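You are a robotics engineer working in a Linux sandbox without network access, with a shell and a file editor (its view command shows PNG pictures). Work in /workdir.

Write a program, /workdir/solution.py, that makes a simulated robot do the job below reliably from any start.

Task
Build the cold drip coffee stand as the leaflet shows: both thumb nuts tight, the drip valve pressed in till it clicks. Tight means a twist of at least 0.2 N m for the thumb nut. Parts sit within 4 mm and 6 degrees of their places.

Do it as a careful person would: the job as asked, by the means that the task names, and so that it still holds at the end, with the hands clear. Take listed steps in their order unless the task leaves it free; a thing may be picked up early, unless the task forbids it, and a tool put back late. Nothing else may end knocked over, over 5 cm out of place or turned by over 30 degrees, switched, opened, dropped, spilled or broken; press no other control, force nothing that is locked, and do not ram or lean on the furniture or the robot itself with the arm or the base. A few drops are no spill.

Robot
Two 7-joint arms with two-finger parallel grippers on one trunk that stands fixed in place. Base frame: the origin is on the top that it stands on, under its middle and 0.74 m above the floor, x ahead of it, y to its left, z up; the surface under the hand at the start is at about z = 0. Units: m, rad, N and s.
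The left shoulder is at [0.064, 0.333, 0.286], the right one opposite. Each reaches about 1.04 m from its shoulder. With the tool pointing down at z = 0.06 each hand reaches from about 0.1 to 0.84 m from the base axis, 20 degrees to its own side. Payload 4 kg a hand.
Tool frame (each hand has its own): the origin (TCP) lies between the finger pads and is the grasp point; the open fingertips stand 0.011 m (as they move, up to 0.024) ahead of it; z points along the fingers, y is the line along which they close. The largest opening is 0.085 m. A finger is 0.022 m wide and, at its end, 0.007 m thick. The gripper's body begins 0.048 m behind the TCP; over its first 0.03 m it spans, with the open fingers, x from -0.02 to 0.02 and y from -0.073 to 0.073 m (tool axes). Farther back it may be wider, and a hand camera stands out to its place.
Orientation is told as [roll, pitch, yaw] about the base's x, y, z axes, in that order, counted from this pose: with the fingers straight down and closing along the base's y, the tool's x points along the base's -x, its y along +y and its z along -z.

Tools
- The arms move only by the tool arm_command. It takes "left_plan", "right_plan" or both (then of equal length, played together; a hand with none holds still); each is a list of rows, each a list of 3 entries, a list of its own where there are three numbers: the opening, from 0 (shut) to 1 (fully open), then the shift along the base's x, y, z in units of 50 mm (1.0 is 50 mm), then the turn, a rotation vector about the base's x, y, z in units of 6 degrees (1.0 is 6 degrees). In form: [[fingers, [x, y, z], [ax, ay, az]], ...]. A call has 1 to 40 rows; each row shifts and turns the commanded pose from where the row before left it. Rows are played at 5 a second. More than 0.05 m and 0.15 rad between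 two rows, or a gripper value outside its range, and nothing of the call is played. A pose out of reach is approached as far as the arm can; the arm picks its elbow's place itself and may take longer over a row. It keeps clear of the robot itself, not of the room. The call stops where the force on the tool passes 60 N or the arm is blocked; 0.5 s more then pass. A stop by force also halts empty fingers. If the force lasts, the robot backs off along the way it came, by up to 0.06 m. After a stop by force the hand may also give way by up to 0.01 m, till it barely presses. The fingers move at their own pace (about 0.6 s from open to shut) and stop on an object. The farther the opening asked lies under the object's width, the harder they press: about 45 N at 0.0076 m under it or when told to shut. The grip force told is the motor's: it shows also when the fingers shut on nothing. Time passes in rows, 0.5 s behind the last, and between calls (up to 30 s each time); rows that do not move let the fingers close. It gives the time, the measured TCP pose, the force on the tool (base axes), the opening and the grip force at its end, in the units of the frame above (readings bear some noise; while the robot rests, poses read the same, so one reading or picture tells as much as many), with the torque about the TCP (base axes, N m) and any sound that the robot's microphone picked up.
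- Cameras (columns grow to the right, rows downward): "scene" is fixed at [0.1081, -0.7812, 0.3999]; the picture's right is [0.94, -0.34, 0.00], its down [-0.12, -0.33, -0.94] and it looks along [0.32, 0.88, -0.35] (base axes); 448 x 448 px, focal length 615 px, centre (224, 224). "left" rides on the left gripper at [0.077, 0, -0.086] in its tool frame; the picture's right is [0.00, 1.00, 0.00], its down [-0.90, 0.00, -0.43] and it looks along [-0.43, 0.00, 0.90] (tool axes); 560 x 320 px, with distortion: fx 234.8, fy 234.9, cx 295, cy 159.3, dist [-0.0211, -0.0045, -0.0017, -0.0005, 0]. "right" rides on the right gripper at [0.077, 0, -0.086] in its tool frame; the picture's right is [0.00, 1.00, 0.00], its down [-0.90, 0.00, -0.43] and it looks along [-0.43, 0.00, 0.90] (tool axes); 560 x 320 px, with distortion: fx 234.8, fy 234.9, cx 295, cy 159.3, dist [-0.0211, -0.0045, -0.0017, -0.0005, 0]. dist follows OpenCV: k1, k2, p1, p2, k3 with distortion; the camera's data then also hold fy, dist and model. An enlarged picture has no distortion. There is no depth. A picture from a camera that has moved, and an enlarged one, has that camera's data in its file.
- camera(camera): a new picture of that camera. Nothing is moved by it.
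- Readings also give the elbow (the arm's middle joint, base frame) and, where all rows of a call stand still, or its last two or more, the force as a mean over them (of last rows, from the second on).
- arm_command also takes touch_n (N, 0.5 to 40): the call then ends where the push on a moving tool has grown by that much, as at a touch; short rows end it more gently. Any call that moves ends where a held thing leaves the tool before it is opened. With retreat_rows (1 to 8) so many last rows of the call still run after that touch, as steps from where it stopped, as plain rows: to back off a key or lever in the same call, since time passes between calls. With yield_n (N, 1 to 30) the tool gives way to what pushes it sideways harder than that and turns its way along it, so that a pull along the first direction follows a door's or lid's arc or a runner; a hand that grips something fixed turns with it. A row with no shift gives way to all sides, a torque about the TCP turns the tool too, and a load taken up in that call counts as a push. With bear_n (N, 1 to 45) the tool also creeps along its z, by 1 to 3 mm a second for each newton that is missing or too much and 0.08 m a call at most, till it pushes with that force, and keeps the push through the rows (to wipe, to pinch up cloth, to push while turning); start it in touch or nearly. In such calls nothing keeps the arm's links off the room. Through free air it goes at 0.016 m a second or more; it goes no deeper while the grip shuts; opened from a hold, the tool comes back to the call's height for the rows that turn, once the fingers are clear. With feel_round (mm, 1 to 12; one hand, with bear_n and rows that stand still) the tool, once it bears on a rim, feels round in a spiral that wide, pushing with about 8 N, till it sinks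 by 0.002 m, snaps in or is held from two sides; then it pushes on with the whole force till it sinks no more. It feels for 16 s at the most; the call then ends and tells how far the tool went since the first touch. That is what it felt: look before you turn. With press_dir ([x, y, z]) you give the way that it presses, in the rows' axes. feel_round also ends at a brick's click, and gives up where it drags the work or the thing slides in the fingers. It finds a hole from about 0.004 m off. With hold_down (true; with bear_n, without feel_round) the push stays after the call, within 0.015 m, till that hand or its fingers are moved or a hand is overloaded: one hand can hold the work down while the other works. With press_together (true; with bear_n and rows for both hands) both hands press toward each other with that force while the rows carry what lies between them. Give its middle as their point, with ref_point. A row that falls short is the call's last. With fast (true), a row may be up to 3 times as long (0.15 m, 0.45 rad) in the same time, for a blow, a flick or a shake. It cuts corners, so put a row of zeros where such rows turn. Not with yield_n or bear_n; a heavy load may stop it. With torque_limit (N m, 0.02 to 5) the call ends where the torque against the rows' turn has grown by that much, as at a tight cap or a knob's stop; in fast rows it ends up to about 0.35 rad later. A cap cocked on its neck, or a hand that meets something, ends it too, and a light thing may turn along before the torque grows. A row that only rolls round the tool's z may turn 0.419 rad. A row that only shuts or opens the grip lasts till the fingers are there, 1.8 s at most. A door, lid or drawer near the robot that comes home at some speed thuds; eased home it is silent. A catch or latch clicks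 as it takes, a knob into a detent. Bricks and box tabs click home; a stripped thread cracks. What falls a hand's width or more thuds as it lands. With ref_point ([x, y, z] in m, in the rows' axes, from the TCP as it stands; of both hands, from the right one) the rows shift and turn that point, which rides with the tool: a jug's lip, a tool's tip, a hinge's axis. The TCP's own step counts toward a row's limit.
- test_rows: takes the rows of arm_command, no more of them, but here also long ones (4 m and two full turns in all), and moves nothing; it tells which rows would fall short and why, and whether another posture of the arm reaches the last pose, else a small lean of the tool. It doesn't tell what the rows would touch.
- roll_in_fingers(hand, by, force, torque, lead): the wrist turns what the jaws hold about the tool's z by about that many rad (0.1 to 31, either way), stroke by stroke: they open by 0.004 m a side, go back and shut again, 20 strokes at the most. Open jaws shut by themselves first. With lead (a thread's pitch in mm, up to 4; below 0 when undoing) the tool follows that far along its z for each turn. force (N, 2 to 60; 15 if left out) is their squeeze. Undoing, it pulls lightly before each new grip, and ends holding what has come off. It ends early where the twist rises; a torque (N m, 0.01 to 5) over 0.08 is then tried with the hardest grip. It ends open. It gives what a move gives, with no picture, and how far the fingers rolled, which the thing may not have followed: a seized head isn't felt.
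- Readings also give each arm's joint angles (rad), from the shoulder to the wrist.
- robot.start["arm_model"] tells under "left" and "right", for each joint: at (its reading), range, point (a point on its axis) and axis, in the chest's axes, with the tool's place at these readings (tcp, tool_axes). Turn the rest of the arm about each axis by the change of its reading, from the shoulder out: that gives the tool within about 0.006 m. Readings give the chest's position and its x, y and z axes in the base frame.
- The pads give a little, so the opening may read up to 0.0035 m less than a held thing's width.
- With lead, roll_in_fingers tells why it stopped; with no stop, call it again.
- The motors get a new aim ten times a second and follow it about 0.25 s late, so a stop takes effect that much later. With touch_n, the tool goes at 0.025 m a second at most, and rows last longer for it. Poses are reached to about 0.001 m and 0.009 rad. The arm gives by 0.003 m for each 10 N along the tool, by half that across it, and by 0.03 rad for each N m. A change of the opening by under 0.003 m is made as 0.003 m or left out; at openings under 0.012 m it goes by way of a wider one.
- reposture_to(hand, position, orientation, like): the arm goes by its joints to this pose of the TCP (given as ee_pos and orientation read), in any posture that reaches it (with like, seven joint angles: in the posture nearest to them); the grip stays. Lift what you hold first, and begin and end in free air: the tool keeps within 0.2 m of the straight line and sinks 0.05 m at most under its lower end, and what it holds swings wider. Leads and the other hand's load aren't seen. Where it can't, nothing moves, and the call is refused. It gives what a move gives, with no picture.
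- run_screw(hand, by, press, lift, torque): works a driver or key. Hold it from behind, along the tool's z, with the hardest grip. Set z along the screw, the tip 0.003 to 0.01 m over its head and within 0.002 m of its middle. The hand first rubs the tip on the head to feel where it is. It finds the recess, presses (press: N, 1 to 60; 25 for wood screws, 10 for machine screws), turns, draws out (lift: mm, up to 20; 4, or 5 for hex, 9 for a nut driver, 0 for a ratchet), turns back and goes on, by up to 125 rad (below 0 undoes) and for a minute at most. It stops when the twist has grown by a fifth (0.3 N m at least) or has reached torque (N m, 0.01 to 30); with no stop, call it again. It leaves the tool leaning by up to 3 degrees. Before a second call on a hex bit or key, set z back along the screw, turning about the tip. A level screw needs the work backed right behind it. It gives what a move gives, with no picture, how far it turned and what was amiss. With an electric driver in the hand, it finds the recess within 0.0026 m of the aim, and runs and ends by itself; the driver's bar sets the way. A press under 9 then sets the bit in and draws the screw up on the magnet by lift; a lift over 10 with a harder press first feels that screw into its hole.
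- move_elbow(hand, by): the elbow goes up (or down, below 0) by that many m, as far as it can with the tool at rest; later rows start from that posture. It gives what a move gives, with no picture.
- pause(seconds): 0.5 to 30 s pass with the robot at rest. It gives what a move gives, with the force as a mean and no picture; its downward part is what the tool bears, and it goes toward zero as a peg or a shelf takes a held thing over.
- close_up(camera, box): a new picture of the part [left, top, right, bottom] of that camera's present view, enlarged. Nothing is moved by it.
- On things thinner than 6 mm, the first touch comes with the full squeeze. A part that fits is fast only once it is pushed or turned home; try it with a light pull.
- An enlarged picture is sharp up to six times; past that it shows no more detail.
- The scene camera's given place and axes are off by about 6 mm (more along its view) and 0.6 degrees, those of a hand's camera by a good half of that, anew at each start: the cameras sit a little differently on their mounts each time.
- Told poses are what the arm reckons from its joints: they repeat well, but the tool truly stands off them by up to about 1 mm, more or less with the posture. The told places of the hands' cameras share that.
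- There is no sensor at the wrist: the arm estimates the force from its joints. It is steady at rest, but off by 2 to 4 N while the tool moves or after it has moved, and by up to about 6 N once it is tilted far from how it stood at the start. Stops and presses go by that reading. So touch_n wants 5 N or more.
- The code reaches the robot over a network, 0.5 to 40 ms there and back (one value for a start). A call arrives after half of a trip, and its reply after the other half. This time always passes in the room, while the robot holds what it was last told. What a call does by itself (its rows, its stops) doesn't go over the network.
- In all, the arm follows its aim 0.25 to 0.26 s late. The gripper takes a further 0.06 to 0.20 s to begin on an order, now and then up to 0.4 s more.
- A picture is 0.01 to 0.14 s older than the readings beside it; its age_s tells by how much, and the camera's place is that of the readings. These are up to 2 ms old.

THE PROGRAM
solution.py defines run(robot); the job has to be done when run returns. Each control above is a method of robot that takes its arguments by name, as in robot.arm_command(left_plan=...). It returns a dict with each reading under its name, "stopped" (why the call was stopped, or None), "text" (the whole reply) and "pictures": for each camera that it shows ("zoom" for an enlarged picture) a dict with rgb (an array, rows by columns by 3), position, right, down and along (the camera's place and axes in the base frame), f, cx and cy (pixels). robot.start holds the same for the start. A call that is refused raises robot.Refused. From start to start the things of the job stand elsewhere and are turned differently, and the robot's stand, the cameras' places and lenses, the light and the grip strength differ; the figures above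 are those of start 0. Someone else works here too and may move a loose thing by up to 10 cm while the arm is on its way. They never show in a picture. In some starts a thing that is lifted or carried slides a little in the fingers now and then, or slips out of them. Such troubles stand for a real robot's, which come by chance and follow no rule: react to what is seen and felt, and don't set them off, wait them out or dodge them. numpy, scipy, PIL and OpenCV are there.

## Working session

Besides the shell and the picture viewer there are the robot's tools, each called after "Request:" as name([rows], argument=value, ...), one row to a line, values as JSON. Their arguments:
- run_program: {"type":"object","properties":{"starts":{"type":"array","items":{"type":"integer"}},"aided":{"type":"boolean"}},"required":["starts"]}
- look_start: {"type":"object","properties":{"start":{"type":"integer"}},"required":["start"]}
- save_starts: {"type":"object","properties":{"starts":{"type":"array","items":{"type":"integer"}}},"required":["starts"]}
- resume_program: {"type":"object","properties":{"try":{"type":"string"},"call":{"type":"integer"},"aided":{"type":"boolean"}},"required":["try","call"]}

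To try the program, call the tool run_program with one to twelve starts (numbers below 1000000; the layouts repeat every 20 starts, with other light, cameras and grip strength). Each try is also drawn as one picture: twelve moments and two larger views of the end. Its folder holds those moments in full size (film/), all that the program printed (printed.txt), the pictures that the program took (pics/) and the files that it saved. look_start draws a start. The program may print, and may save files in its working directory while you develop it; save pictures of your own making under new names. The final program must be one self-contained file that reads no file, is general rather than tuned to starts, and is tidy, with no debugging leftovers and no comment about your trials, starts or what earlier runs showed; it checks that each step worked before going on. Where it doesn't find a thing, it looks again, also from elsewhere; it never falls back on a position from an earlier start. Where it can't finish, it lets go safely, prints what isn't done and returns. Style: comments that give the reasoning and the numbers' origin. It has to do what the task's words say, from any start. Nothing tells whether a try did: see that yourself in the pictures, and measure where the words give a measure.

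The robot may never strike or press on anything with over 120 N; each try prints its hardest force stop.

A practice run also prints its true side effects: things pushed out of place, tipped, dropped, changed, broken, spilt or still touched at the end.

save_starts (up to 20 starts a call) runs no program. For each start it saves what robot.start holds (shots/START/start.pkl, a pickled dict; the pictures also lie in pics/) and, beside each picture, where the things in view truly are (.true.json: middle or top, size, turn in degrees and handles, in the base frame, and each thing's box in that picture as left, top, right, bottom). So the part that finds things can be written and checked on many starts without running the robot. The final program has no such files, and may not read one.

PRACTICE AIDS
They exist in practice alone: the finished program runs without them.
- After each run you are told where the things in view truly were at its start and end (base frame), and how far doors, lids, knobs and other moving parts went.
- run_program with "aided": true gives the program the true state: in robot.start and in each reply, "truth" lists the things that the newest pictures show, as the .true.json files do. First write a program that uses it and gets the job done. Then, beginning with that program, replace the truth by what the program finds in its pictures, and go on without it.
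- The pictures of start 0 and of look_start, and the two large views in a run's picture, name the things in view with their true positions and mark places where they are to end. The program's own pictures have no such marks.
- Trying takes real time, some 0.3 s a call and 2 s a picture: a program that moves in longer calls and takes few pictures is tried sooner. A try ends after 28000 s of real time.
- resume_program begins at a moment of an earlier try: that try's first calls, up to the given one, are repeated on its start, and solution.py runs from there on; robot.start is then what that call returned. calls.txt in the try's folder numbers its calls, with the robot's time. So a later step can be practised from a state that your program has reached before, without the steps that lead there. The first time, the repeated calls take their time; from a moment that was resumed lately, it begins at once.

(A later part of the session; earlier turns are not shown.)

```bash
cd /workdir && cat src/b_parts.py
```

```text
# ----------------------------------------------------------------------------
# The kit. Sizes are in mm, measured in enlarged pictures; z = 0 is a part's underside.
# ----------------------------------------------------------------------------

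def ring(r, z, x=0):
    """An edge: rows of point and direction."""
    a = np.linspace(0, 2 * np.pi, int(np.clip(3 * r, 16, 64)), endpoint=False)
    c, s, o = np.cos(a), np.sin(a), np.zeros_like(a)
    return np.c_[(x + r * c) * MM, r * s * MM, o + z * MM, -s, c, o]


def line(a, b, step=3.0):
    a, b = np.array(a, float), np.array(b, float)
    count = int(np.clip(np.linalg.norm(b - a) / step, 3, 40))
    points = np.linspace(a, b, 2 * count + 1)[1::2] * MM
    return np.c_[points, np.tile(unit(b - a), (count, 1))]


def rectangle(x, y, z, corner=3):
    """Four edges, without the rounded corners."""
    return np.vstack([line((corner - x, s * y, z), (x - corner, s * y, z)) for s in (1, -1)]
                     + [line((s * x, corner - y, z), (s * x, y - corner, z)) for s in (1, -1)])


# Colours against the table's, as ranges of log ratios: lightness, redness, yellowness.
BEIGE = (-0.6, 0.4), (-0.04, 0.04), (-0.05, 0.08)
WOOD = (-1.4, 0.0), (0.12, 0.32), (-0.14, 0.17)
BRASS = (-1.0, 0.5), (-0.22, -0.02), (0.22, 0.8)
ORANGE = (-1.2, -0.3), (-0.03, 0.28), (0.26, 0.75)
BLUE = (-1.0, 0.0), (-0.28, -0.06), (-0.5, -0.16)
BLACK = (-3.0, -0.6), (-0.05, 0.09), (-0.28, 0.06)
WHITE = (-0.15, 0.7), (-0.01, 0.06), (-0.2, -0.09)
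STEEL = (-0.5, 0.6), (-0.01, 0.07), (-0.25, -0.1)
GLASS = (-0.45, -0.08), (-0.09, -0.035), (-0.08, 0.02)


class Kind:
    """A shape: solids to keep clear of, and sharp edges and round walls to find in pictures.

    A wall is (radius, z, radius, z, x of its axis); what shows of it is its outline.
    `slices` are the heights at which its cross-section is sought by its colour, and
    `rest` is how high it stands over the table as the kit is laid out.
    """

    def __init__(self, name, solids, edges, walls, colour, slices, rest=0, is_round=True):
        self.name, self.solids, self.edges, self.walls = name, solids, edges, walls
        self.colour, self.slices, self.rest = colour, np.array(slices) * MM, rest * MM
        self.round = is_round
        self.height = max(s.high[2] for s in solids)
        self.skin = np.vstack([s.skin() for s in solids])
        self.radius = np.hypot(*self.skin[:, :2].T).max()

    def contour(self, eye):
        """All edges as they would show from this eye (in the shape's own frame)."""
        edges = list(self.edges)
        for r0, z0, r1, z1, x in self.walls:
            east, north, height = eye / MM - [x, 0, 0]
            r = r0 + (r1 - r0) * (height - z0) / (z1 - z0)
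            if abs(r) < 0.8 * np.hypot(east, north):
                for side in (1, -1):
                    a = np.arctan2(north, east) + side * np.arccos(r / np.hypot(east, north))
                    c, s = np.cos(a), np.sin(a)
                    edges.append(line((x + r0 * c, r0 * s, z0), (x + r1 * c, r1 * s, z1)))
        return edges


RODS, ROD_TOP = (70, -70), 264
PLATE_TOP, RECESS_FLOOR = 19, 15

BASE = Kind("base",
            [box(-95, 95, -55, 55, 4, PLATE_TOP), box(-92, 92, -52, 52, 0, 4)]
            + [cylinder(4, PLATE_TOP, 246, x) for x in RODS]
            + [cylinder(3.6, 246, ROD_TOP - 0.6, x) for x in RODS],
            [rectangle(95.1, 55.1, PLATE_TOP), rectangle(95, 55, 4), ring(31.2, PLATE_TOP)]
            + [ring(3.4, ROD_TOP - 0.7, x) for x in RODS],
            [(3.85, PLATE_TOP, 3.85, ROD_TOP - 1, x) for x in RODS], WOOD, [17], is_round=False)


def sleeve(name, length):
    return Kind(name, [cylinder(9.5, 0, length)], [ring(9.5, 0), ring(9.5, length)],
                [(9.5, 0, 9.5, length, 0)], BLACK, [10, length / 2, length - 3], rest=10)


def beaker(name, height, colour):
    return Kind(name,
                [cylinder(19.5, 0, 13.5), cylinder(27.5, 13.5, 17), cylinder(27.5, 17, height, bore=24)],
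                [ring(19.5, 0), ring(27.5, 13.5), ring(27.5, height), ring(24, height)],
                [(19.5, 0, 19.5, 13.5, 0), (27.5, 13.5, 27.5, height, 0)], colour, [20, height - 5])


def lid(name, hole, colour):
    return Kind(name, [cylinder(21, 0, 7), cylinder(27.5, 7, 15, bore=hole)],
                [ring(27.5, 7), ring(27.5, 15), ring(hole + 3, 15)], [(27.5, 7, 27.5, 15, 0)],
                colour, [13])


LONG, SHORT = sleeve("long sleeve", 120), sleeve("short sleeve", 85)
CUP, TANK = beaker("grounds cup", 68, ORANGE), beaker("water tank", 101, BLUE)
CUP_LID, TANK_LID = lid("cup lid", 8, BLACK), lid("tank lid", 5, WHITE)
SHELF = Kind("shelf", [box(-88, 88, -28, 28, 0, 10, bore=21)],
             [rectangle(88, 28, 10), rectangle(88, 28, 0), ring(21.5, 10)]
             + [ring(5.5, 10, x) for x in RODS], [], WOOD, [9], rest=12, is_round=False)
JUG = Kind("jug",
           [cylinder(29, 0, 57), cylinder(24, 57, 68), cylinder(20.5, 68, 88), cylinder(24, 88, 92, bore=21)],
           [ring(29, 0), ring(29, 57), ring(24, 92)],
           [(29, 0, 29, 57, 0), (29, 57, 20.5, 77, 0), (20.5, 77, 24, 92, 0)], GLASS, [10, 50])
FILTER = Kind("filter", [cylinder(23, 0, 2), cylinder(2, 2, 33), cylinder(6, 33, 45)],
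              [ring(23, 1), ring(6, 33), ring(6, 44.5)], [(2, 2, 2, 33, 0), (6, 33, 6, 44.5, 0)],
              STEEL, [1])
NUT = Kind("thumb nut", [cylinder(9, 0, 4), cylinder(13.5, 4, 14, bore=4)],
           [ring(13.5, 4), ring(13.5, 14), ring(4.5, 14)], [(13.5, 4, 13.5, 14, 0)], BRASS, [11])
VALVE = Kind("drip valve", [cylinder(4, 0, 108), cylinder(11, 108, 122)],
             [ring(11, 108), ring(11, 121.5)], [(4, 10, 4, 108, 0), (11, 108, 11, 121.5, 0)],
             BRASS, [45, 80, 115], rest=5)
# The leaflet is an A3 board that leans back (toward +y) against a stay.
LEAFLET = Kind("leaflet", [bar((0, 3, 0), (0, 143, 262), 210, 3), box(-210, 210, 0, 193, 0, 2)],
               [line((-210, 0, 2), (210, 0, 2))]
               + [line((x, 0, 2), (x, 140, 264)) for x in (210, -210)], [], WHITE, [1], is_round=False)


class Thing:
    def __init__(self, kind, pose):
        self.kind, self.pose = kind, pose

    def solids(self):
        return [s.moved(self.pose) for s in self.kind.solids]

    def skin(self):
        return apply(self.pose, self.kind.skin)


def solids_of(things):
    return [s for thing in things for s in thing.solids()]
```

```bash
cd /workdir && cat src/c_vision.py
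```

```text
# ----------------------------------------------------------------------------
# Pictures, and fitting known shapes to their edges
# ----------------------------------------------------------------------------

def motion(twist, pivot):
    """The motion that turns by twist[3:] about the pivot and shifts by twist[:3]."""
    R = rot_of(twist[3:])
    return frame(pivot - R @ pivot + twist[:3], R)


def solve(residuals, spread, rounds=4):
    """Least squares that gives outliers little say, for unknowns expected within `spread` of 0.

    Returns the unknowns and their standard errors.
    """
    p, unit_steps = np.zeros(len(spread)), np.eye(len(spread))
    for _ in range(rounds):
        r = residuals(p * spread)
        J = np.column_stack([(residuals((p + 1e-3 * e) * spread) - r) / 1e-3 for e in unit_steps])
        weight = 1 / (1 + (r / max(1.0, 1.5 * np.median(np.abs(r)))) ** 2)
        inverse_normal = np.linalg.inv(J.T @ (J * weight[:, None]) + unit_steps)
        p -= inverse_normal @ (J.T @ (weight * r) + p)
    return p * spread, np.sqrt(np.diag(inverse_normal)) * spread


def sample(image, uv):
    """The image's values between its pixels."""
    flat = uv.reshape(-1, 2).astype(np.float32)
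    rows = np.resize(flat, (-(-len(flat) // 1024), 1024, 2))
    out = cv2.remap(image, rows, None, cv2.INTER_LINEAR, borderMode=cv2.BORDER_REPLICATE)
    return out.reshape(-1, *image.shape[2:])[:len(flat)].reshape(*uv.shape[:-1], *image.shape[2:])


class View:
    """One undistorted picture, with the camera's pose and what of the robot stands in its way."""

    DIRECTIONS = 12

    def __init__(self, picture, pose, robot_solids):
        self.rgb = picture["rgb"].astype(np.float32)
        self.f, self.centre = picture["f"], np.array([picture["cx"], picture["cy"]])
        self.size = np.array(self.rgb.shape[1::-1])
        self.pose, self.robot = pose, robot_solids
        self.smooth = cv2.GaussianBlur(self.rgb, (0, 0), 1.0)
        self.slopes = [cv2.Sobel(self.smooth, -1, *axis, scale=1 / 8) for axis in ((1, 0), (0, 1))]
        # Contrast counts against the brightness around, but not against black, which is all grain.
        self.light = cv2.GaussianBlur(self.rgb.mean(2), (0, 0), 3.0) + 30

    def project(self, points, pose=None):
        pose = self.pose if pose is None else pose
        p = (points - pose[:3, 3]) @ pose[:3, :3]
        return p[..., :2] / np.maximum(p[..., 2:], 1e-3) * self.f + self.centre

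    def scale(self, points):
        """Pixels per metre at these points."""
        return self.f / np.maximum((points - self.pose[:3, 3]) @ self.pose[:3, 2], 0.02)

    def shows(self, points, screens=(), own=()):
        """Which points are in the picture, and not behind the hand, other things or their own."""
        uv = self.project(points)
        seen = ((uv > 4) & (uv < self.size - 5)).all(1)
        eye, middle = self.pose[:3, 3], points.mean(0)
        ray, spread = middle - eye, np.linalg.norm(points - middle, axis=1).max() + 5 * MM
        for solids, grow in ((own, -0.3 * MM), (self.robot, 3 * MM), (screens, 1 * MM)):
            for solid in solids:
                part = np.clip((solid.pose[:3, 3] - eye) @ ray / (ray @ ray), 0, 1)
                aside = np.linalg.norm(eye + part * ray - solid.pose[:3, 3])
                if aside < spread + solid.size and seen.any():
                    seen[seen] = ~solid.hides(eye, points[seen], grow)
        return seen

    def floor(self):
        """Where the rays of every fourth pixel meet the table's plane."""
        uv = np.mgrid[2:self.size[1]:4, 2:self.size[0]:4][::-1].transpose(1, 2, 0)
        rays = with_height((uv - self.centre) / self.f, 1.0) @ self.pose[:3, :3].T
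        return self.pose[:3, 3] + rays * (self.pose[2, 3] / np.maximum(-rays[..., 2:], 0.1))

    def free_of(self, solids, grow):
        """1 for the pixels that show none of these solids, else 0."""
        free = np.ones(self.floor.shape[:2], np.float32)
        for solid in solids:
            free.flat[solid.hides(self.pose[:3, 3], self.floor.reshape(-1, 3), grow)] = 0
        return (cv2.resize(free, tuple(self.size)) > 0.7).astype(np.float32)

    def colours(self):
        """Per pixel: lightness, redness and yellowness against the table's, and 1 if not the robot."""
        free = self.free_of(self.robot, 5 * MM)
        logs = np.log(self.smooth + 8)
        table = (free[2::4, 2::4] > 0) & (TABLE.distance(self.floor) < 1 * MM)
        logs -= np.median(logs[2::4, 2::4][table] if table.sum() > 50 else logs[free > 0], axis=0)
        r, g, b = logs.transpose(2, 0, 1)
        return [(r + g + b) / 3, r - 1.5 * g + 0.5 * b, g - b], free

    def likeness(self, colour):
        """Per pixel, how well (0 to 1) it has this colour."""
        off = [np.maximum(np.maximum(low - value, value - high), 0) / soft
               for value, (low, high), soft in zip(self.colours[0], colour, (0.15, 0.02, 0.03))]
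        return np.exp(-sum(o * o for o in off))

    def contour(self, things, screens=()):
        """Points on the things' visible edges, and the edges' normals in the picture."""
        edges = []
        for thing in things:
            rows = np.vstack(thing.kind.contour(apply(inverse(thing.pose), self.pose[:3, 3])))
            edges.append(np.c_[apply(thing.pose, rows[:, :3]), rows[:, 3:] @ thing.pose[:3, :3].T])
        edges = np.vstack(edges)
        edges = edges[self.shows(edges[:, :3], screens, solids_of(things))]
        points = edges[:, :3]
        along = (self.project(points + 1e-4 * edges[:, 3:]) - self.project(points)) / 1e-4
        # An edge that runs along the line of sight has no direction in the picture.
        good = np.linalg.norm(along, axis=1) > 0.15 * self.scale(points)
        return points[good], unit(along[good])[:, ::-1] * [1, -1]

    @staticmethod
    def contrast(east, south, normal):
        """Colour slope across an edge, less a part of that along it."""
        c, s = normal[..., :1], normal[..., 1:]
        return (np.linalg.norm(east * c + south * s, axis=-1)
                - 0.6 * np.linalg.norm(south * c - east * s, axis=-1))

    def edge_maps(self):
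        """For each direction of the normal, how clear (0 to 255) an edge each pixel is."""
        angles = np.arange(self.DIRECTIONS) * np.pi / self.DIRECTIONS
        xx, yy, xy = ((self.slopes[i] * self.slopes[k]).sum(2) for i, k in ((0, 0), (1, 1), (0, 1)))
        across = [np.sqrt(np.abs(c * c * xx + s * s * yy + 2 * c * s * xy)) / self.light
                  for c, s in zip(np.cos(angles).tolist(), np.sin(angles).tolist())]
        along = np.roll(across, self.DIRECTIONS // 2, axis=0)
        return (255 * clearness(across - 0.6 * along)).astype(np.uint8)

    def edge_scores(self, points, normals, spread):
        """For rows of points, the summed clearness of the best edges within `spread` pixels."""
        uv = np.clip(np.round(self.project(points)), 0, self.size - 1).astype(int)
        n = int(round(spread))
        low, high = np.maximum(uv.min((0, 1)) - n, 0), uv.max((0, 1)) + n + 1
        disc = cv2.getStructuringElement(cv2.MORPH_ELLIPSE, (2 * n + 1, 2 * n + 1))
        maps = np.array([cv2.dilate(m[low[1]:high[1], low[0]:high[0]], disc) for m in self.edge_maps])
        direction = np.round(np.arctan2(normals[:, 1], normals[:, 0]) * len(maps) / np.pi).astype(int)
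        return maps[direction % len(maps), uv[..., 1] - low[1], uv[..., 0] - low[0]].sum(1, dtype=int)

    def edges_near(self, points, normals, within):
        """For each point the best edge along its normal: where it is, and how clear (0 to 1)."""
        uv = self.project(points)
        reach = np.maximum(within * self.scale(points), 1.2)[:, None]
        steps = np.linspace(-1.6, 1.6, 25)
        at = uv[:, None] + (reach * steps)[..., None] * normals[:, None]
        slope = self.contrast(*(sample(s, at) for s in self.slopes), normals[:, None])
        slope /= sample(self.light, uv)[:, None]
        before, here, after = slope[:, :-2], slope[:, 1:-1], slope[:, 2:]
        worth = np.where((here >= before) & (here > after), here, 0) * np.exp(-0.5 * steps[1:-1] ** 2)
        pick = np.arange(len(uv)), worth.argmax(1)
        bend = np.minimum(before[pick] - 2 * here[pick] + after[pick], -1e-9)
        exact = np.clip((before[pick] - after[pick]) / (2 * bend), -0.5, 0.5)
        offset = (steps[1:-1][pick[1]] + exact * (steps[1] - steps[0]))[:, None] * reach
        return uv + offset * normals, clearness(worth[pick])


def clearness(slope):
    """Grain makes slopes of up to 0.008 a pixel; a tenth of contrast makes 0.04."""
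    slope = np.maximum(slope - 0.006, 0)
    return slope / (slope + 0.02)


class Match:
    """Edges of things, paired with the edges that a view shows near them."""

    def __init__(self, view, things, screens, within):
        self.view = view
        self.points, self.normals = view.contour(things, screens)
        self.found, self.clear = np.zeros((0, 2)), np.zeros(0)
        if len(self.points):
            self.found, self.clear = view.edges_near(self.points, self.normals, within)
        # An edge is good to 0.4 pixel, and a shape to 0.2 mm.
        self.weight = self.clear / np.hypot(0.4, 0.2 * MM * view.scale(self.points))

    def residuals(self, moved=np.eye(4), camera=None):
        uv = self.view.project(apply(moved, self.points), camera)
        return ((uv - self.found) * self.normals).sum(1) * self.weight


def search(views, things, screens, twists, pivot, count):
    """The best few motions on a grid of -1 to 1 times each twist."""
    contours = [(view, *view.contour(things, screens)) for view in views]
    contours = [(view, points[::len(points) // 150 + 1], normals[::len(points) // 150 + 1])
                for view, points, normals in contours if len(points)]
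    if not contours:
        return []
    points = np.vstack([c[1] for c in contours])
    travel = np.array([np.linalg.norm(apply(motion(t, pivot), points) - points, axis=1).mean()
                       for t in twists])
    step = max(1.0 * MM, (np.prod(2 * travel) / 3000) ** (1 / len(twists)))
    axes = [np.linspace(-1, 1, 2 * n + 1) if n else [0] for n in np.round(travel / step).astype(int)]
    grid = np.array(list(itertools.product(*axes))) @ twists
    turns = Rotation.from_rotvec(grid[:, 3:]).as_matrix()
    score = 0
    for view, points, normals in contours:
        moved = (points - pivot) @ turns.transpose(0, 2, 1) + pivot + grid[:, None, :3]
        score = score + view.edge_scores(moved, normals, 0.5 * step * view.scale(points).mean())
    score = score.reshape([len(a) for a in axes])
    peaks = np.flatnonzero(score == ndimage.maximum_filter(score, 3))
    return [motion(grid[k], pivot) for k in peaks[np.argsort(-score.flat[peaks])][:count]]


class Fit:
    """A motion of things, how clearly the pictures bear it out (0 to 1), and on how many points."""

    def __init__(self, moved=np.eye(4), support=0.0, points=0, errors=None):
        self.moved, self.support, self.points, self.errors = moved, support, points, errors


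def refine(views, things, screens, twists, pivot, moved=np.eye(4), windows=(1.5, 1.0, 0.6)):
    errors = None
    for within in (*windows, None):
        placed = [Thing(t.kind, moved @ t.pose) for t in things]
        matches = [Match(view, placed, screens, (within or 0.5) * MM) for view in views]
        clear = np.concatenate([m.clear for m in matches])
        if len(clear) < 10:
            return Fit()
        if within:
            centre = apply(moved, pivot)
            p, errors = solve(lambda p: np.concatenate(
                [m.residuals(motion(p @ twists, centre)) for m in matches]), np.ones(len(twists)), 3)
            moved = motion(p @ twists, centre) @ moved
    return Fit(moved, clear.mean(), len(clear), errors)


def fit(views, things, screens, twists, pivot, count=3):
    """The motion, within the twists, that lays the things' edges best on those of the pictures."""
    twists = np.array(twists, float)
    fits = [refine(views, things, screens, twists, pivot, moved)
            for moved in search(views, things, screens, twists, pivot, count)]
    return max(fits, key=lambda f: f.support * np.sqrt(f.points), default=Fit())


def on_table(shift, turn=0.0):
    """The ways in which a standing thing can be off."""
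    twists = np.diag([shift, shift, 0, 0, 0, turn])
    return twists[twists.any(1)]


def camera_frame(picture):
    axes = np.column_stack([picture[key] for key in ("right", "down", "along")])
    return frame(picture["position"], Rotation.from_matrix(axes).as_matrix())


class Camera:
    """A hand's camera, with its mount as told and the error of that as calibrated."""

    WIDE = [95, 0, 495, 226]        # the part of the picture that the open fingers leave free

    def __init__(self, arm, picture):
        self.arm, self.picture = arm, picture
        self.mount = inverse(arm.pose) @ camera_frame(picture)
        self.error = np.eye(4)

    def box_round(self, points, margin):
        """The box, in the camera's own pixels, that holds these points with a margin in m."""
        p = apply(inverse(self.arm.pose @ self.mount @ self.error), points)
        depth = np.maximum(p[:, 2:], 0.03)
        f, size = self.picture["f"], np.array(self.picture["rgb"].shape[1::-1])
        uv = p[:, :2] / depth * f + [self.picture["cx"], self.picture["cy"]]
        low = np.clip((uv - margin * f / depth).min(0), 0, size)
        high = np.clip((uv + margin * f / depth).max(0), 0, size)
        span = size * np.clip(((high - low) / size).max(), 1 / 6, 1)    # sharp up to six times
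        low = np.clip((low + high - span) / 2, 0, size - span)
        return np.round(np.r_[low, low + span]).astype(int).tolist()

    def look(self, points=None, margin=8 * MM):
        """A new picture, enlarged to these points if there are any."""
        arm = self.arm
        part = self.WIDE if points is None else self.box_round(points, margin)
        picture = arm.robot.close_up(camera=arm.name, box=part)["pictures"]["zoom"]
        # The camera's axes are told more finely than the tool's orientation.
        tool = frame(arm.pose[:3, 3], camera_frame(picture)[:3, :3] @ self.mount[:3, :3].T)
        return View(picture, tool @ self.mount @ self.error, arm.screens())

    def calibrate(self, views, base, screens):
        """Finds the mount's error from views of the base all round, and the base with it."""
        middle, matches = base.pose[:3, 3], []
        for view in views:
            slack = np.vstack([on_table(12 * MM, 3 * DEG), [0, 0, 8 * MM, 0, 0, 0]])
            found = fit([view], [base], screens, slack, middle)
            if found.support > 0.5:
                matches.append(Match(view, [Thing(BASE, found.moved @ base.pose)], screens, 0.8 * MM))
                matches[-1].points = apply(inverse(found.moved), matches[-1].points)
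        if len(matches) < 3:
            return False

        def unpack(p):
            return motion(p[:6], np.zeros(3)), motion(np.array([p[6], p[7], 0, 0, 0, p[8]]), middle)

        def residuals(p):
            error, moved = unpack(p)
            return np.concatenate([m.residuals(shifted(moved, own), m.view.pose @ error)
                                   for m, own in zip(matches, p[9:].reshape(-1, 3))])

        # The mount is off by about 3.5 mm and 0.35 degrees; each pose has a little error of its own.
        spread = np.r_[[3.5 * MM] * 3, [0.35 * DEG] * 3, 10 * MM, 10 * MM, 3 * DEG,
                       [0.15 * MM] * 3 * len(matches)]
        error, moved = unpack(solve(residuals, spread, 8)[0])
        self.error, base.pose = self.error @ error, moved @ base.pose
        return True


# ----------------------------------------------------------------------------
# Seeking things all over the table
# ----------------------------------------------------------------------------

CELL = 2.5 * MM
GROUND = np.mgrid[TABLE.low[0]:TABLE.high[0]:CELL, TABLE.low[1]:TABLE.high[1]:CELL].transpose(1, 2, 0)


def colour_maps(views, colour, heights, explained=()):
    """Over the table, at each height: summed likeness to the colour, and the summed weights."""
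    maps = np.zeros((len(heights), *GROUND.shape[:2], 2), np.float32)
    for view in views:
        weight = view.colours[1] * view.free_of(explained, 2 * MM)
        layers = np.dstack([view.likeness(colour) * weight, weight])
        for total, z in zip(maps, heights):
            uv = view.project(with_height(GROUND, z)).astype(np.float32)
            total += cv2.remap(layers, uv, None, cv2.INTER_LINEAR)
    return maps


def table_top(views):
    """The table's extent: as far as rows and columns of cells have its colour."""
    like, weight = colour_maps(views, BEIGE, [0.0])[0].transpose(2, 0, 1)
    rows, columns = (np.flatnonzero(((like > 0.5 * weight) & (weight > 0.5)).mean(axis) > 0.1)
                     for axis in (1, 0))
    (x0, y0), (x1, y1) = GROUND[rows[0], columns[0]] / MM, GROUND[rows[-1], columns[-1]] / MM
    return box(x0, x1, y0, y1, -30, 0)


def spots(views, kind, rest, table, taken, explained, count):
    """Poses at which the colours are most like the kind's cross-sections, and not like them around."""
    n = int((kind.radius + 0.02) / CELL)
    patch = np.mgrid[-n:n + 1, -n:n + 1].transpose(1, 2, 0) * CELL
    maps = colour_maps(views, kind.colour, rest + kind.slices, explained)
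    yaws = np.arange(-135, -44, 4) if kind is LEAFLET else [0] if kind.round else np.arange(0, 180, 6)
    scores = []
    for yaw in np.array(yaws) * DEG:
        score = 0
        for z, layers in zip(kind.slices, maps):
            points = with_height(patch, z) @ rot_z(yaw)
            depth = np.min([s.filled().distance(points) for s in kind.solids
                            if s.low[2] < z < s.high[2]], axis=0)
            for mask, sign in ((depth < -0.5 * MM, 1), ((depth > 3 * MM) & (depth < 14 * MM), -1)):
                mean = cv2.filter2D(layers, -1, (mask / mask.sum()).astype(np.float32))
                score = score + sign * mean[..., 0] / (mean[..., 1] + 0.2)
        scores.append(score / len(maps))
    best, score = np.argmax(scores, axis=0), np.max(scores, axis=0)
    score[table.distance(with_height(GROUND, -0.015)) > 0] = 0
    for solid in taken:
        score[solid.filled().distance(with_height(GROUND, rest + kind.slices[0])) < 3 * MM] = 0
    peaks = np.argwhere((score == ndimage.maximum_filter(score, 9)) & (score > 0.1))
    peaks = sorted(map(tuple, peaks), key=lambda k: -score[k])[:count]
    return [(standing(*GROUND[k], rest, yaws[best[k]] * DEG), score[k]) for k in peaks]


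def detect(views, kind, known, table, fixed):
    """The likeliest place of one more thing of this kind, and how sure that is (0 to 1)."""
    screens = solids_of(known)
    alike = (WHITE, STEEL) if kind.colour in (WHITE, STEEL) else (kind.colour,)
    explained = solids_of(t for t in known if t.kind.colour in alike)
    slack = on_table(0.03 if kind is LEAFLET else 0.012, 0 if kind.round else 5 * DEG)
    best = None, 0.0
    for pose, colour in spots(views, kind, kind.rest, table, screens + fixed, explained, 6):
        found = fit(views, [Thing(kind, pose)], screens, slack, pose[:3, 3], 2)
        # One whole view of a small part has some 80 points on its edges.
        sure = found.support * np.sqrt(colour * min(1.0, found.points / 150))
        if sure > best[1]:
            best = Thing(kind, found.moved @ pose), sure
    return best
```

```bash
cd /workdir && cat src/d_motion.py src/e_plan.py
```

```text
# ----------------------------------------------------------------------------
# Moving an arm
# ----------------------------------------------------------------------------

# What is fixed, from pictures of the room and with some centimetres to spare: the wall
# ahead with its shelf, the wall to the left, and the post that stands between the arms.
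ROOM = [box(780, 900, -1000, 1000, 0, 1200), box(635, 800, -1000, 250, 555, 780),
        box(720, 800, -1000, 250, 450, 560), box(-300, 900, 770, 900, 0, 1200),
        cylinder(50, 0, 75), box(-125, 80, -35, 35, 60, 135),
        bar((0, 0, 100), (-400, 0, 1000), radius=28)]
ROW_SHIFT, ROW_TURN = 0.045, 0.135      # a tenth under what one row may do
LINK_RADIUS = 0.055


def steps_between(A, B, shift, turn):
    """Poses on the straight way from A (left out) to B."""
    d, w = B[:3, 3] - A[:3, 3], turn_between(A, B)
    n = int(max(1, np.ceil(np.linalg.norm(d) / shift), np.ceil(np.linalg.norm(w) / turn)))
    return [frame(A[:3, 3] + d * k / n, rot_of(w * k / n) @ A[:3, :3]) for k in range(1, n + 1)]


class Outline:
    """Points on the hand, and on what it carries, to test poses with."""

    _skins = {}

    def __init__(self, width, load=None):
        key = round(width, 3)
        if key not in self._skins:
            self._skins[key] = [np.vstack([s.skin() for s in solids(key)])
                                for solids in (hand_solids, finger_solids)]
        self.body, self.fingers = self._skins[key]
        self.points = np.vstack(self._skins[key] + ([] if load is None else [load]))


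class Arm:
    def __init__(self, robot, name):
        self.robot, self.name = robot, name
        self.chain = Chain(robot.start, name)
        self.other = None
        self.note(robot.start)
        self.aim = self.pose            # rows count from the commanded pose
        self.opening = self.width
        self.camera = Camera(self, robot.start["pictures"][name])

    def note(self, reply):
        def get(key):
            return np.array(reply[f"{self.name}_{key}"], float)

        turn = Rotation.from_euler("xyz", get("orientation")).as_matrix()
        self.pose = frame(get("ee_pos"), turn @ FINGERS_DOWN)
        self.width = float(get("gripper_width"))
        self.force, self.torque = get("wrist_force"), get("ft_torque")
        self.elbow = get("elbow")
        self.angles = get("joint angles") * self.chain.signs
        return reply

    def solids(self):
        """This arm as it stands, for the other arm to keep clear of."""
        wrist = self.pose[:3, 3] - self.chain.hand * self.pose[:3, 2]
        joints = np.array([self.chain.shoulder, self.elbow, wrist]) / MM
        links = [bar(a, b, radius=60) for a, b in zip(joints, joints[1:])]
        return links + [self.foot(), cylinder(100, -370, 25).moved(self.pose)]

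    def screens(self):
        """What of the robot can stand between this hand's camera and the table."""
        hand = finger_solids(self.width) + [s for s in hand_solids(self.width) if s.high[2] > -0.07]
        return [s.moved(self.pose) for s in hand] + self.solids()[:3] + self.other.solids() + ROOM[-3:]

    def foot(self):
        x, y, z = self.chain.shoulder / MM
        return cylinder(52, 0, z + 50, x, y)

    def gap(self, T, outline, solids, most=0.03):
        """Clearance of hand and forearm at this pose from the solids, the room and the robot."""
        solids = solids + ROOM + self.other.solids()
        body = apply(T, outline.body)
        most = min(most, body[:, 2].min())
        most = gap_between(apply(T, outline.points), solids + [self.foot()], most)
        if most > 0:
            elbow = self.chain.forward(self.chain.angles(T))[1]
            wrist = T[:3, 3] - self.chain.hand * T[:3, 2]
            links = np.vstack([np.linspace(wrist + 0.08 * T[:3, 2], wrist, 4),
                               np.linspace(wrist, elbow, 10)])
            most = gap_between(links, solids, most + LINK_RADIUS) - LINK_RADIUS
        return most

    def slack(self, T):
        """How far the nearest joint is from its end at this pose; below 0 it is out of reach."""
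        a = self.chain.angles(T)
        if np.linalg.norm(self.chain.forward(a)[0][:3, 3] - T[:3, 3]) > 1e-4:
            return -1.0
        return self.chain.slack(a)

    def play(self, poses, opening=None, still=0, **options):
        """Sends the poses as rows, and `still` rows of rest after them."""
        if opening is not None:
            self.opening = float(np.clip(opening, 0, FULL_OPEN))
        grip = min(1.0, self.opening / FULL_OPEN)
        poses = list(poses)
        poses += [poses[-1] if poses else self.aim] * still
        for first in range(0, len(poses), 40):
            rows = []
            for T in poses[first:first + 40]:
                rows.append([grip, ((T[:3, 3] - self.aim[:3, 3]) / 0.05).tolist(),
                             (turn_between(self.aim, T) / (6 * DEG)).tolist()])
                self.aim = T
            reply = self.note(self.robot.arm_command(**{self.name + "_plan": rows}, **options))
            # Poses are reached to 1 mm and 0.009 rad. Well beyond that, the command has
            # been cut short, and the next rows count from where the tool is.
            if reply["stopped"] or self.off(self.aim, 1.6 * MM, 0.02):
                self.aim = self.pose
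            if reply["stopped"]:
                break
        return reply

    def off(self, T, shift, turn):
        return (np.linalg.norm(T[:3, 3] - self.pose[:3, 3]) > shift
                or np.linalg.norm(turn_between(self.pose, T)) > turn)

    def line(self, T, opening=None, speed=0.15, still=0, **options):
        """Straight to T at this speed (m/s; rows are played at 5 a second)."""
        poses = steps_between(self.aim, T, min(speed / 5, ROW_SHIFT), ROW_TURN)
        return self.play(poses, opening, still, **options)

    def grip(self, opening):
        return self.play([], opening, still=2)

    def rise(self, T, height):
        """Joint angles on the way straight up from T, giving way where a joint would end."""
        low, high = self.chain.limits()
        low[:6], high[:6], low[6], high[6] = low[:6] + 0.08, high[:6] - 0.08, -9, 9
        first = self.chain.angles(T)
        low, high = np.minimum(low, first), np.maximum(high, first)
        lift = max(height - T[2, 3], 0.0)
        way = np.array([self.chain.angles(shifted(T, UP * z))
                        for z in np.linspace(0, lift, int(np.ceil(lift / 0.02)) + 1)])
        return np.clip(np.unwrap(way, axis=0), low, high)

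    def route(self, goal, outline, solids, deck):
        """A clear way to the goal: up, across above the deck's height, and down; the lowest that will do."""
        ends = [self.gap(T, outline, solids) for T in (self.aim, goal)]
        aloft = solids + [box(0, 800, -800, 800, -100, deck / MM - 20)]
        lows = self.aim[2, 3], goal[2, 3]
        levels = [0.0, 0.22, 0.28, 0.34, 0.40, 0.46, 0.52]
        heights = {(max(a, lows[0]), max(b, lows[1])) for a in levels for b in levels}
        for up, down in sorted(heights, key=sum):
            out, back = self.rise(self.aim, up), self.rise(goal, down)[::-1]
            # The last joint cannot pass its ends: count it from where it really stands.
            out[:, 6] += 2 * np.pi * np.round((self.angles[6] - out[0, 6]) / (2 * np.pi))
            change = back[0] - out[-1]
            count = int(np.abs(change * [0.6, 0.7, 0, 0.6, 0.4, 0.4, 0.15]).sum() / 0.015) + 2
            across = np.linspace(out[-1], back[0], count + 1)[1:-1]
            legs = [(across, aloft, 0.02), (out[1:], solids, min(0.01, ends[0] - 2 * MM)),
                    (back, solids, min(0.01, ends[1] - 2 * MM))]
            if all(self.gap(self.chain.forward(a)[0], outline, near, max(need, 0) + MM) >= need
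                   for leg, near, need in legs for a in leg):
                return [[self.chain.forward(a)[0] for a in leg] for leg in (out, across, back)]
        return None

    def follow(self, legs, opening=None):
        """Plays a route in rows as long as they may be, with the corners kept."""
        poses = [self.aim]
        for leg in legs:
            for k, T in enumerate(leg):
                if k + 1 == len(leg) or len(steps_between(poses[-1], leg[k + 1], ROW_SHIFT, ROW_TURN)) > 1:
                    poses += steps_between(poses[-1], T, ROW_SHIFT, ROW_TURN)
        return self.play(poses[1:], opening, still=2)


# ----------------------------------------------------------------------------
# Choosing how to hold a part
# ----------------------------------------------------------------------------

DECK = 0.14         # nothing that stands loose on the table is higher


class Hold:
    """A way to hold an upright part, in mm and degrees.

    The pads meet it `width` apart, at `height` on its axis (or `aside` of that toward the
    camera), `depth` behind the fingertips. They come `spare` wider and leave `loose` wider.
    A hold that is not `final` only serves to move the part on the table.
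    """

    def __init__(self, width, height, depth, tilt, aside=0, spare=20, loose=10, final=True):
        self.width, self.height, self.depth = width * MM, height * MM, depth * MM
        self.tilt, self.aside, self.final = tilt * DEG, aside * MM, final
        self.opening, self.release = self.width + spare * MM, self.width + loose * MM

    def tool(self, pose, heading):
        at = pose[:3, 3] + rot_z(heading) @ [-self.aside, 0, self.height]
        T = tool_pose(at, heading, self.tilt)
        return shifted(T, (self.depth - fingertip(self.width)) * T[:3, 2])


def holds(width, height, depth, tilts, **more):
    return [Hold(width, height, depth, tilt, **more) for tilt in tilts]


# In the order of preference. A long sleeve is held aslant, so that the rod passes the palm;
# the tips stay above a lid's flange and a shelf's underside, since those come to bear.
HOLDS = {
    LONG: holds(19, 104, 14, (45, 55, 38, -65, -75)),
    SHORT: holds(19, 69, 14, (45, 35, 55, 20, -65)),
    JUG: holds(58, 45, 9, (0, 20, -20, 35, -35, 50, -50), spare=16, loose=7),
    SHELF: [Hold(56, 6, 4.5, tilt, aside, 14) for tilt in (0, 10, -10, 20, -20, 30, -30) for aside in (0, 20, -20)],
    CUP: holds(55, 55, 10, (0, 15, -15, 30, -30, 45, -45)),
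    FILTER: holds(12, 40, 4, (0,), loose=3.5) + holds(12, 39, 6, (25, -25, 40, -40), final=False),
    CUP_LID: holds(55, 11.5, 3, (0, 15, -15, 28, -28)),
    NUT: holds(27, 10, 6, (0,)) + holds(27, 10.5, 2.5, (20, -20, 30, -30, 40, -40), final=False),
    TANK: holds(55, 86, 11, (0, 15, -15, 30, -30, 45, -45)),
    VALVE: holds(22, 115, 6, (20, -20, 35, -35, 50, -50, 0)),
}
HOLDS[TANK_LID] = HOLDS[CUP_LID]


class Stance:
    """A pose of the tool at a part, the pose straight above from which it comes, and how roomy it is."""

    def __init__(self, pose, above, merit):
        self.pose, self.above, self.merit = pose, above, merit


def clearance(arm, T, outline, part, solids):
    """Least gap of the hand from the solids. The fingers may be at the part, and just above what it stands on."""
    tips = apply(T, outline.fingers)
    lowest = tips[:, 2].min()
    if lowest < 1 * MM:
        return 0.0
    beside = [s for s in solids if s.high[2] > lowest - 0.3 * MM
              and np.linalg.norm(s.pose[:2, 3] - part.pose[:2, 3]) > 3 * MM]
    gap = gap_between(tips, beside)
    gap = gap_between(apply(T, outline.body), solids, gap)
    # The hand is true to the part that it holds, so that 4 mm from it are as good as 12 from others.
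    gap = min(gap, 3 * gap_between(apply(T, outline.body), part.solids()))
    return arm.gap(T, outline, [], gap) if gap > 0 else gap


def best_stance(arm, hold, part, solids, lift, opening, better_than=0.0):
    """The heading with most room, if the hand comes down on the part by `lift` or more. Merit 1 is ample."""
    outline = Outline(opening)
    headings = np.arange(0, 360, 10) * DEG if part.kind.round else yaw_of(part.pose) + np.array([0, np.pi])
    options = []
    for heading in headings:
        T = hold.tool(part.pose, heading)
        rise = max(lift, DECK + 5 * MM - apply(T, outline.points)[:, 2].min())
        way = [shifted(T, UP * z) for z in np.linspace(0, rise, int(rise / 0.05) + 2)]
        slack = min(arm.slack(way[k]) for k in (0, len(way) // 2, -1))
        options.append((slack, way))
    best = None
    for slack, way in sorted(options, key=lambda option: -option[0]):
        merit = min(1.0, slack / 0.2)
        for T in way:
            if merit > better_than:
                merit = min(merit, clearance(arm, T, outline, part, solids) / (12 * MM))
        if merit > better_than:
            best, better_than = Stance(way[0], way[-1], merit), merit
    return best
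```

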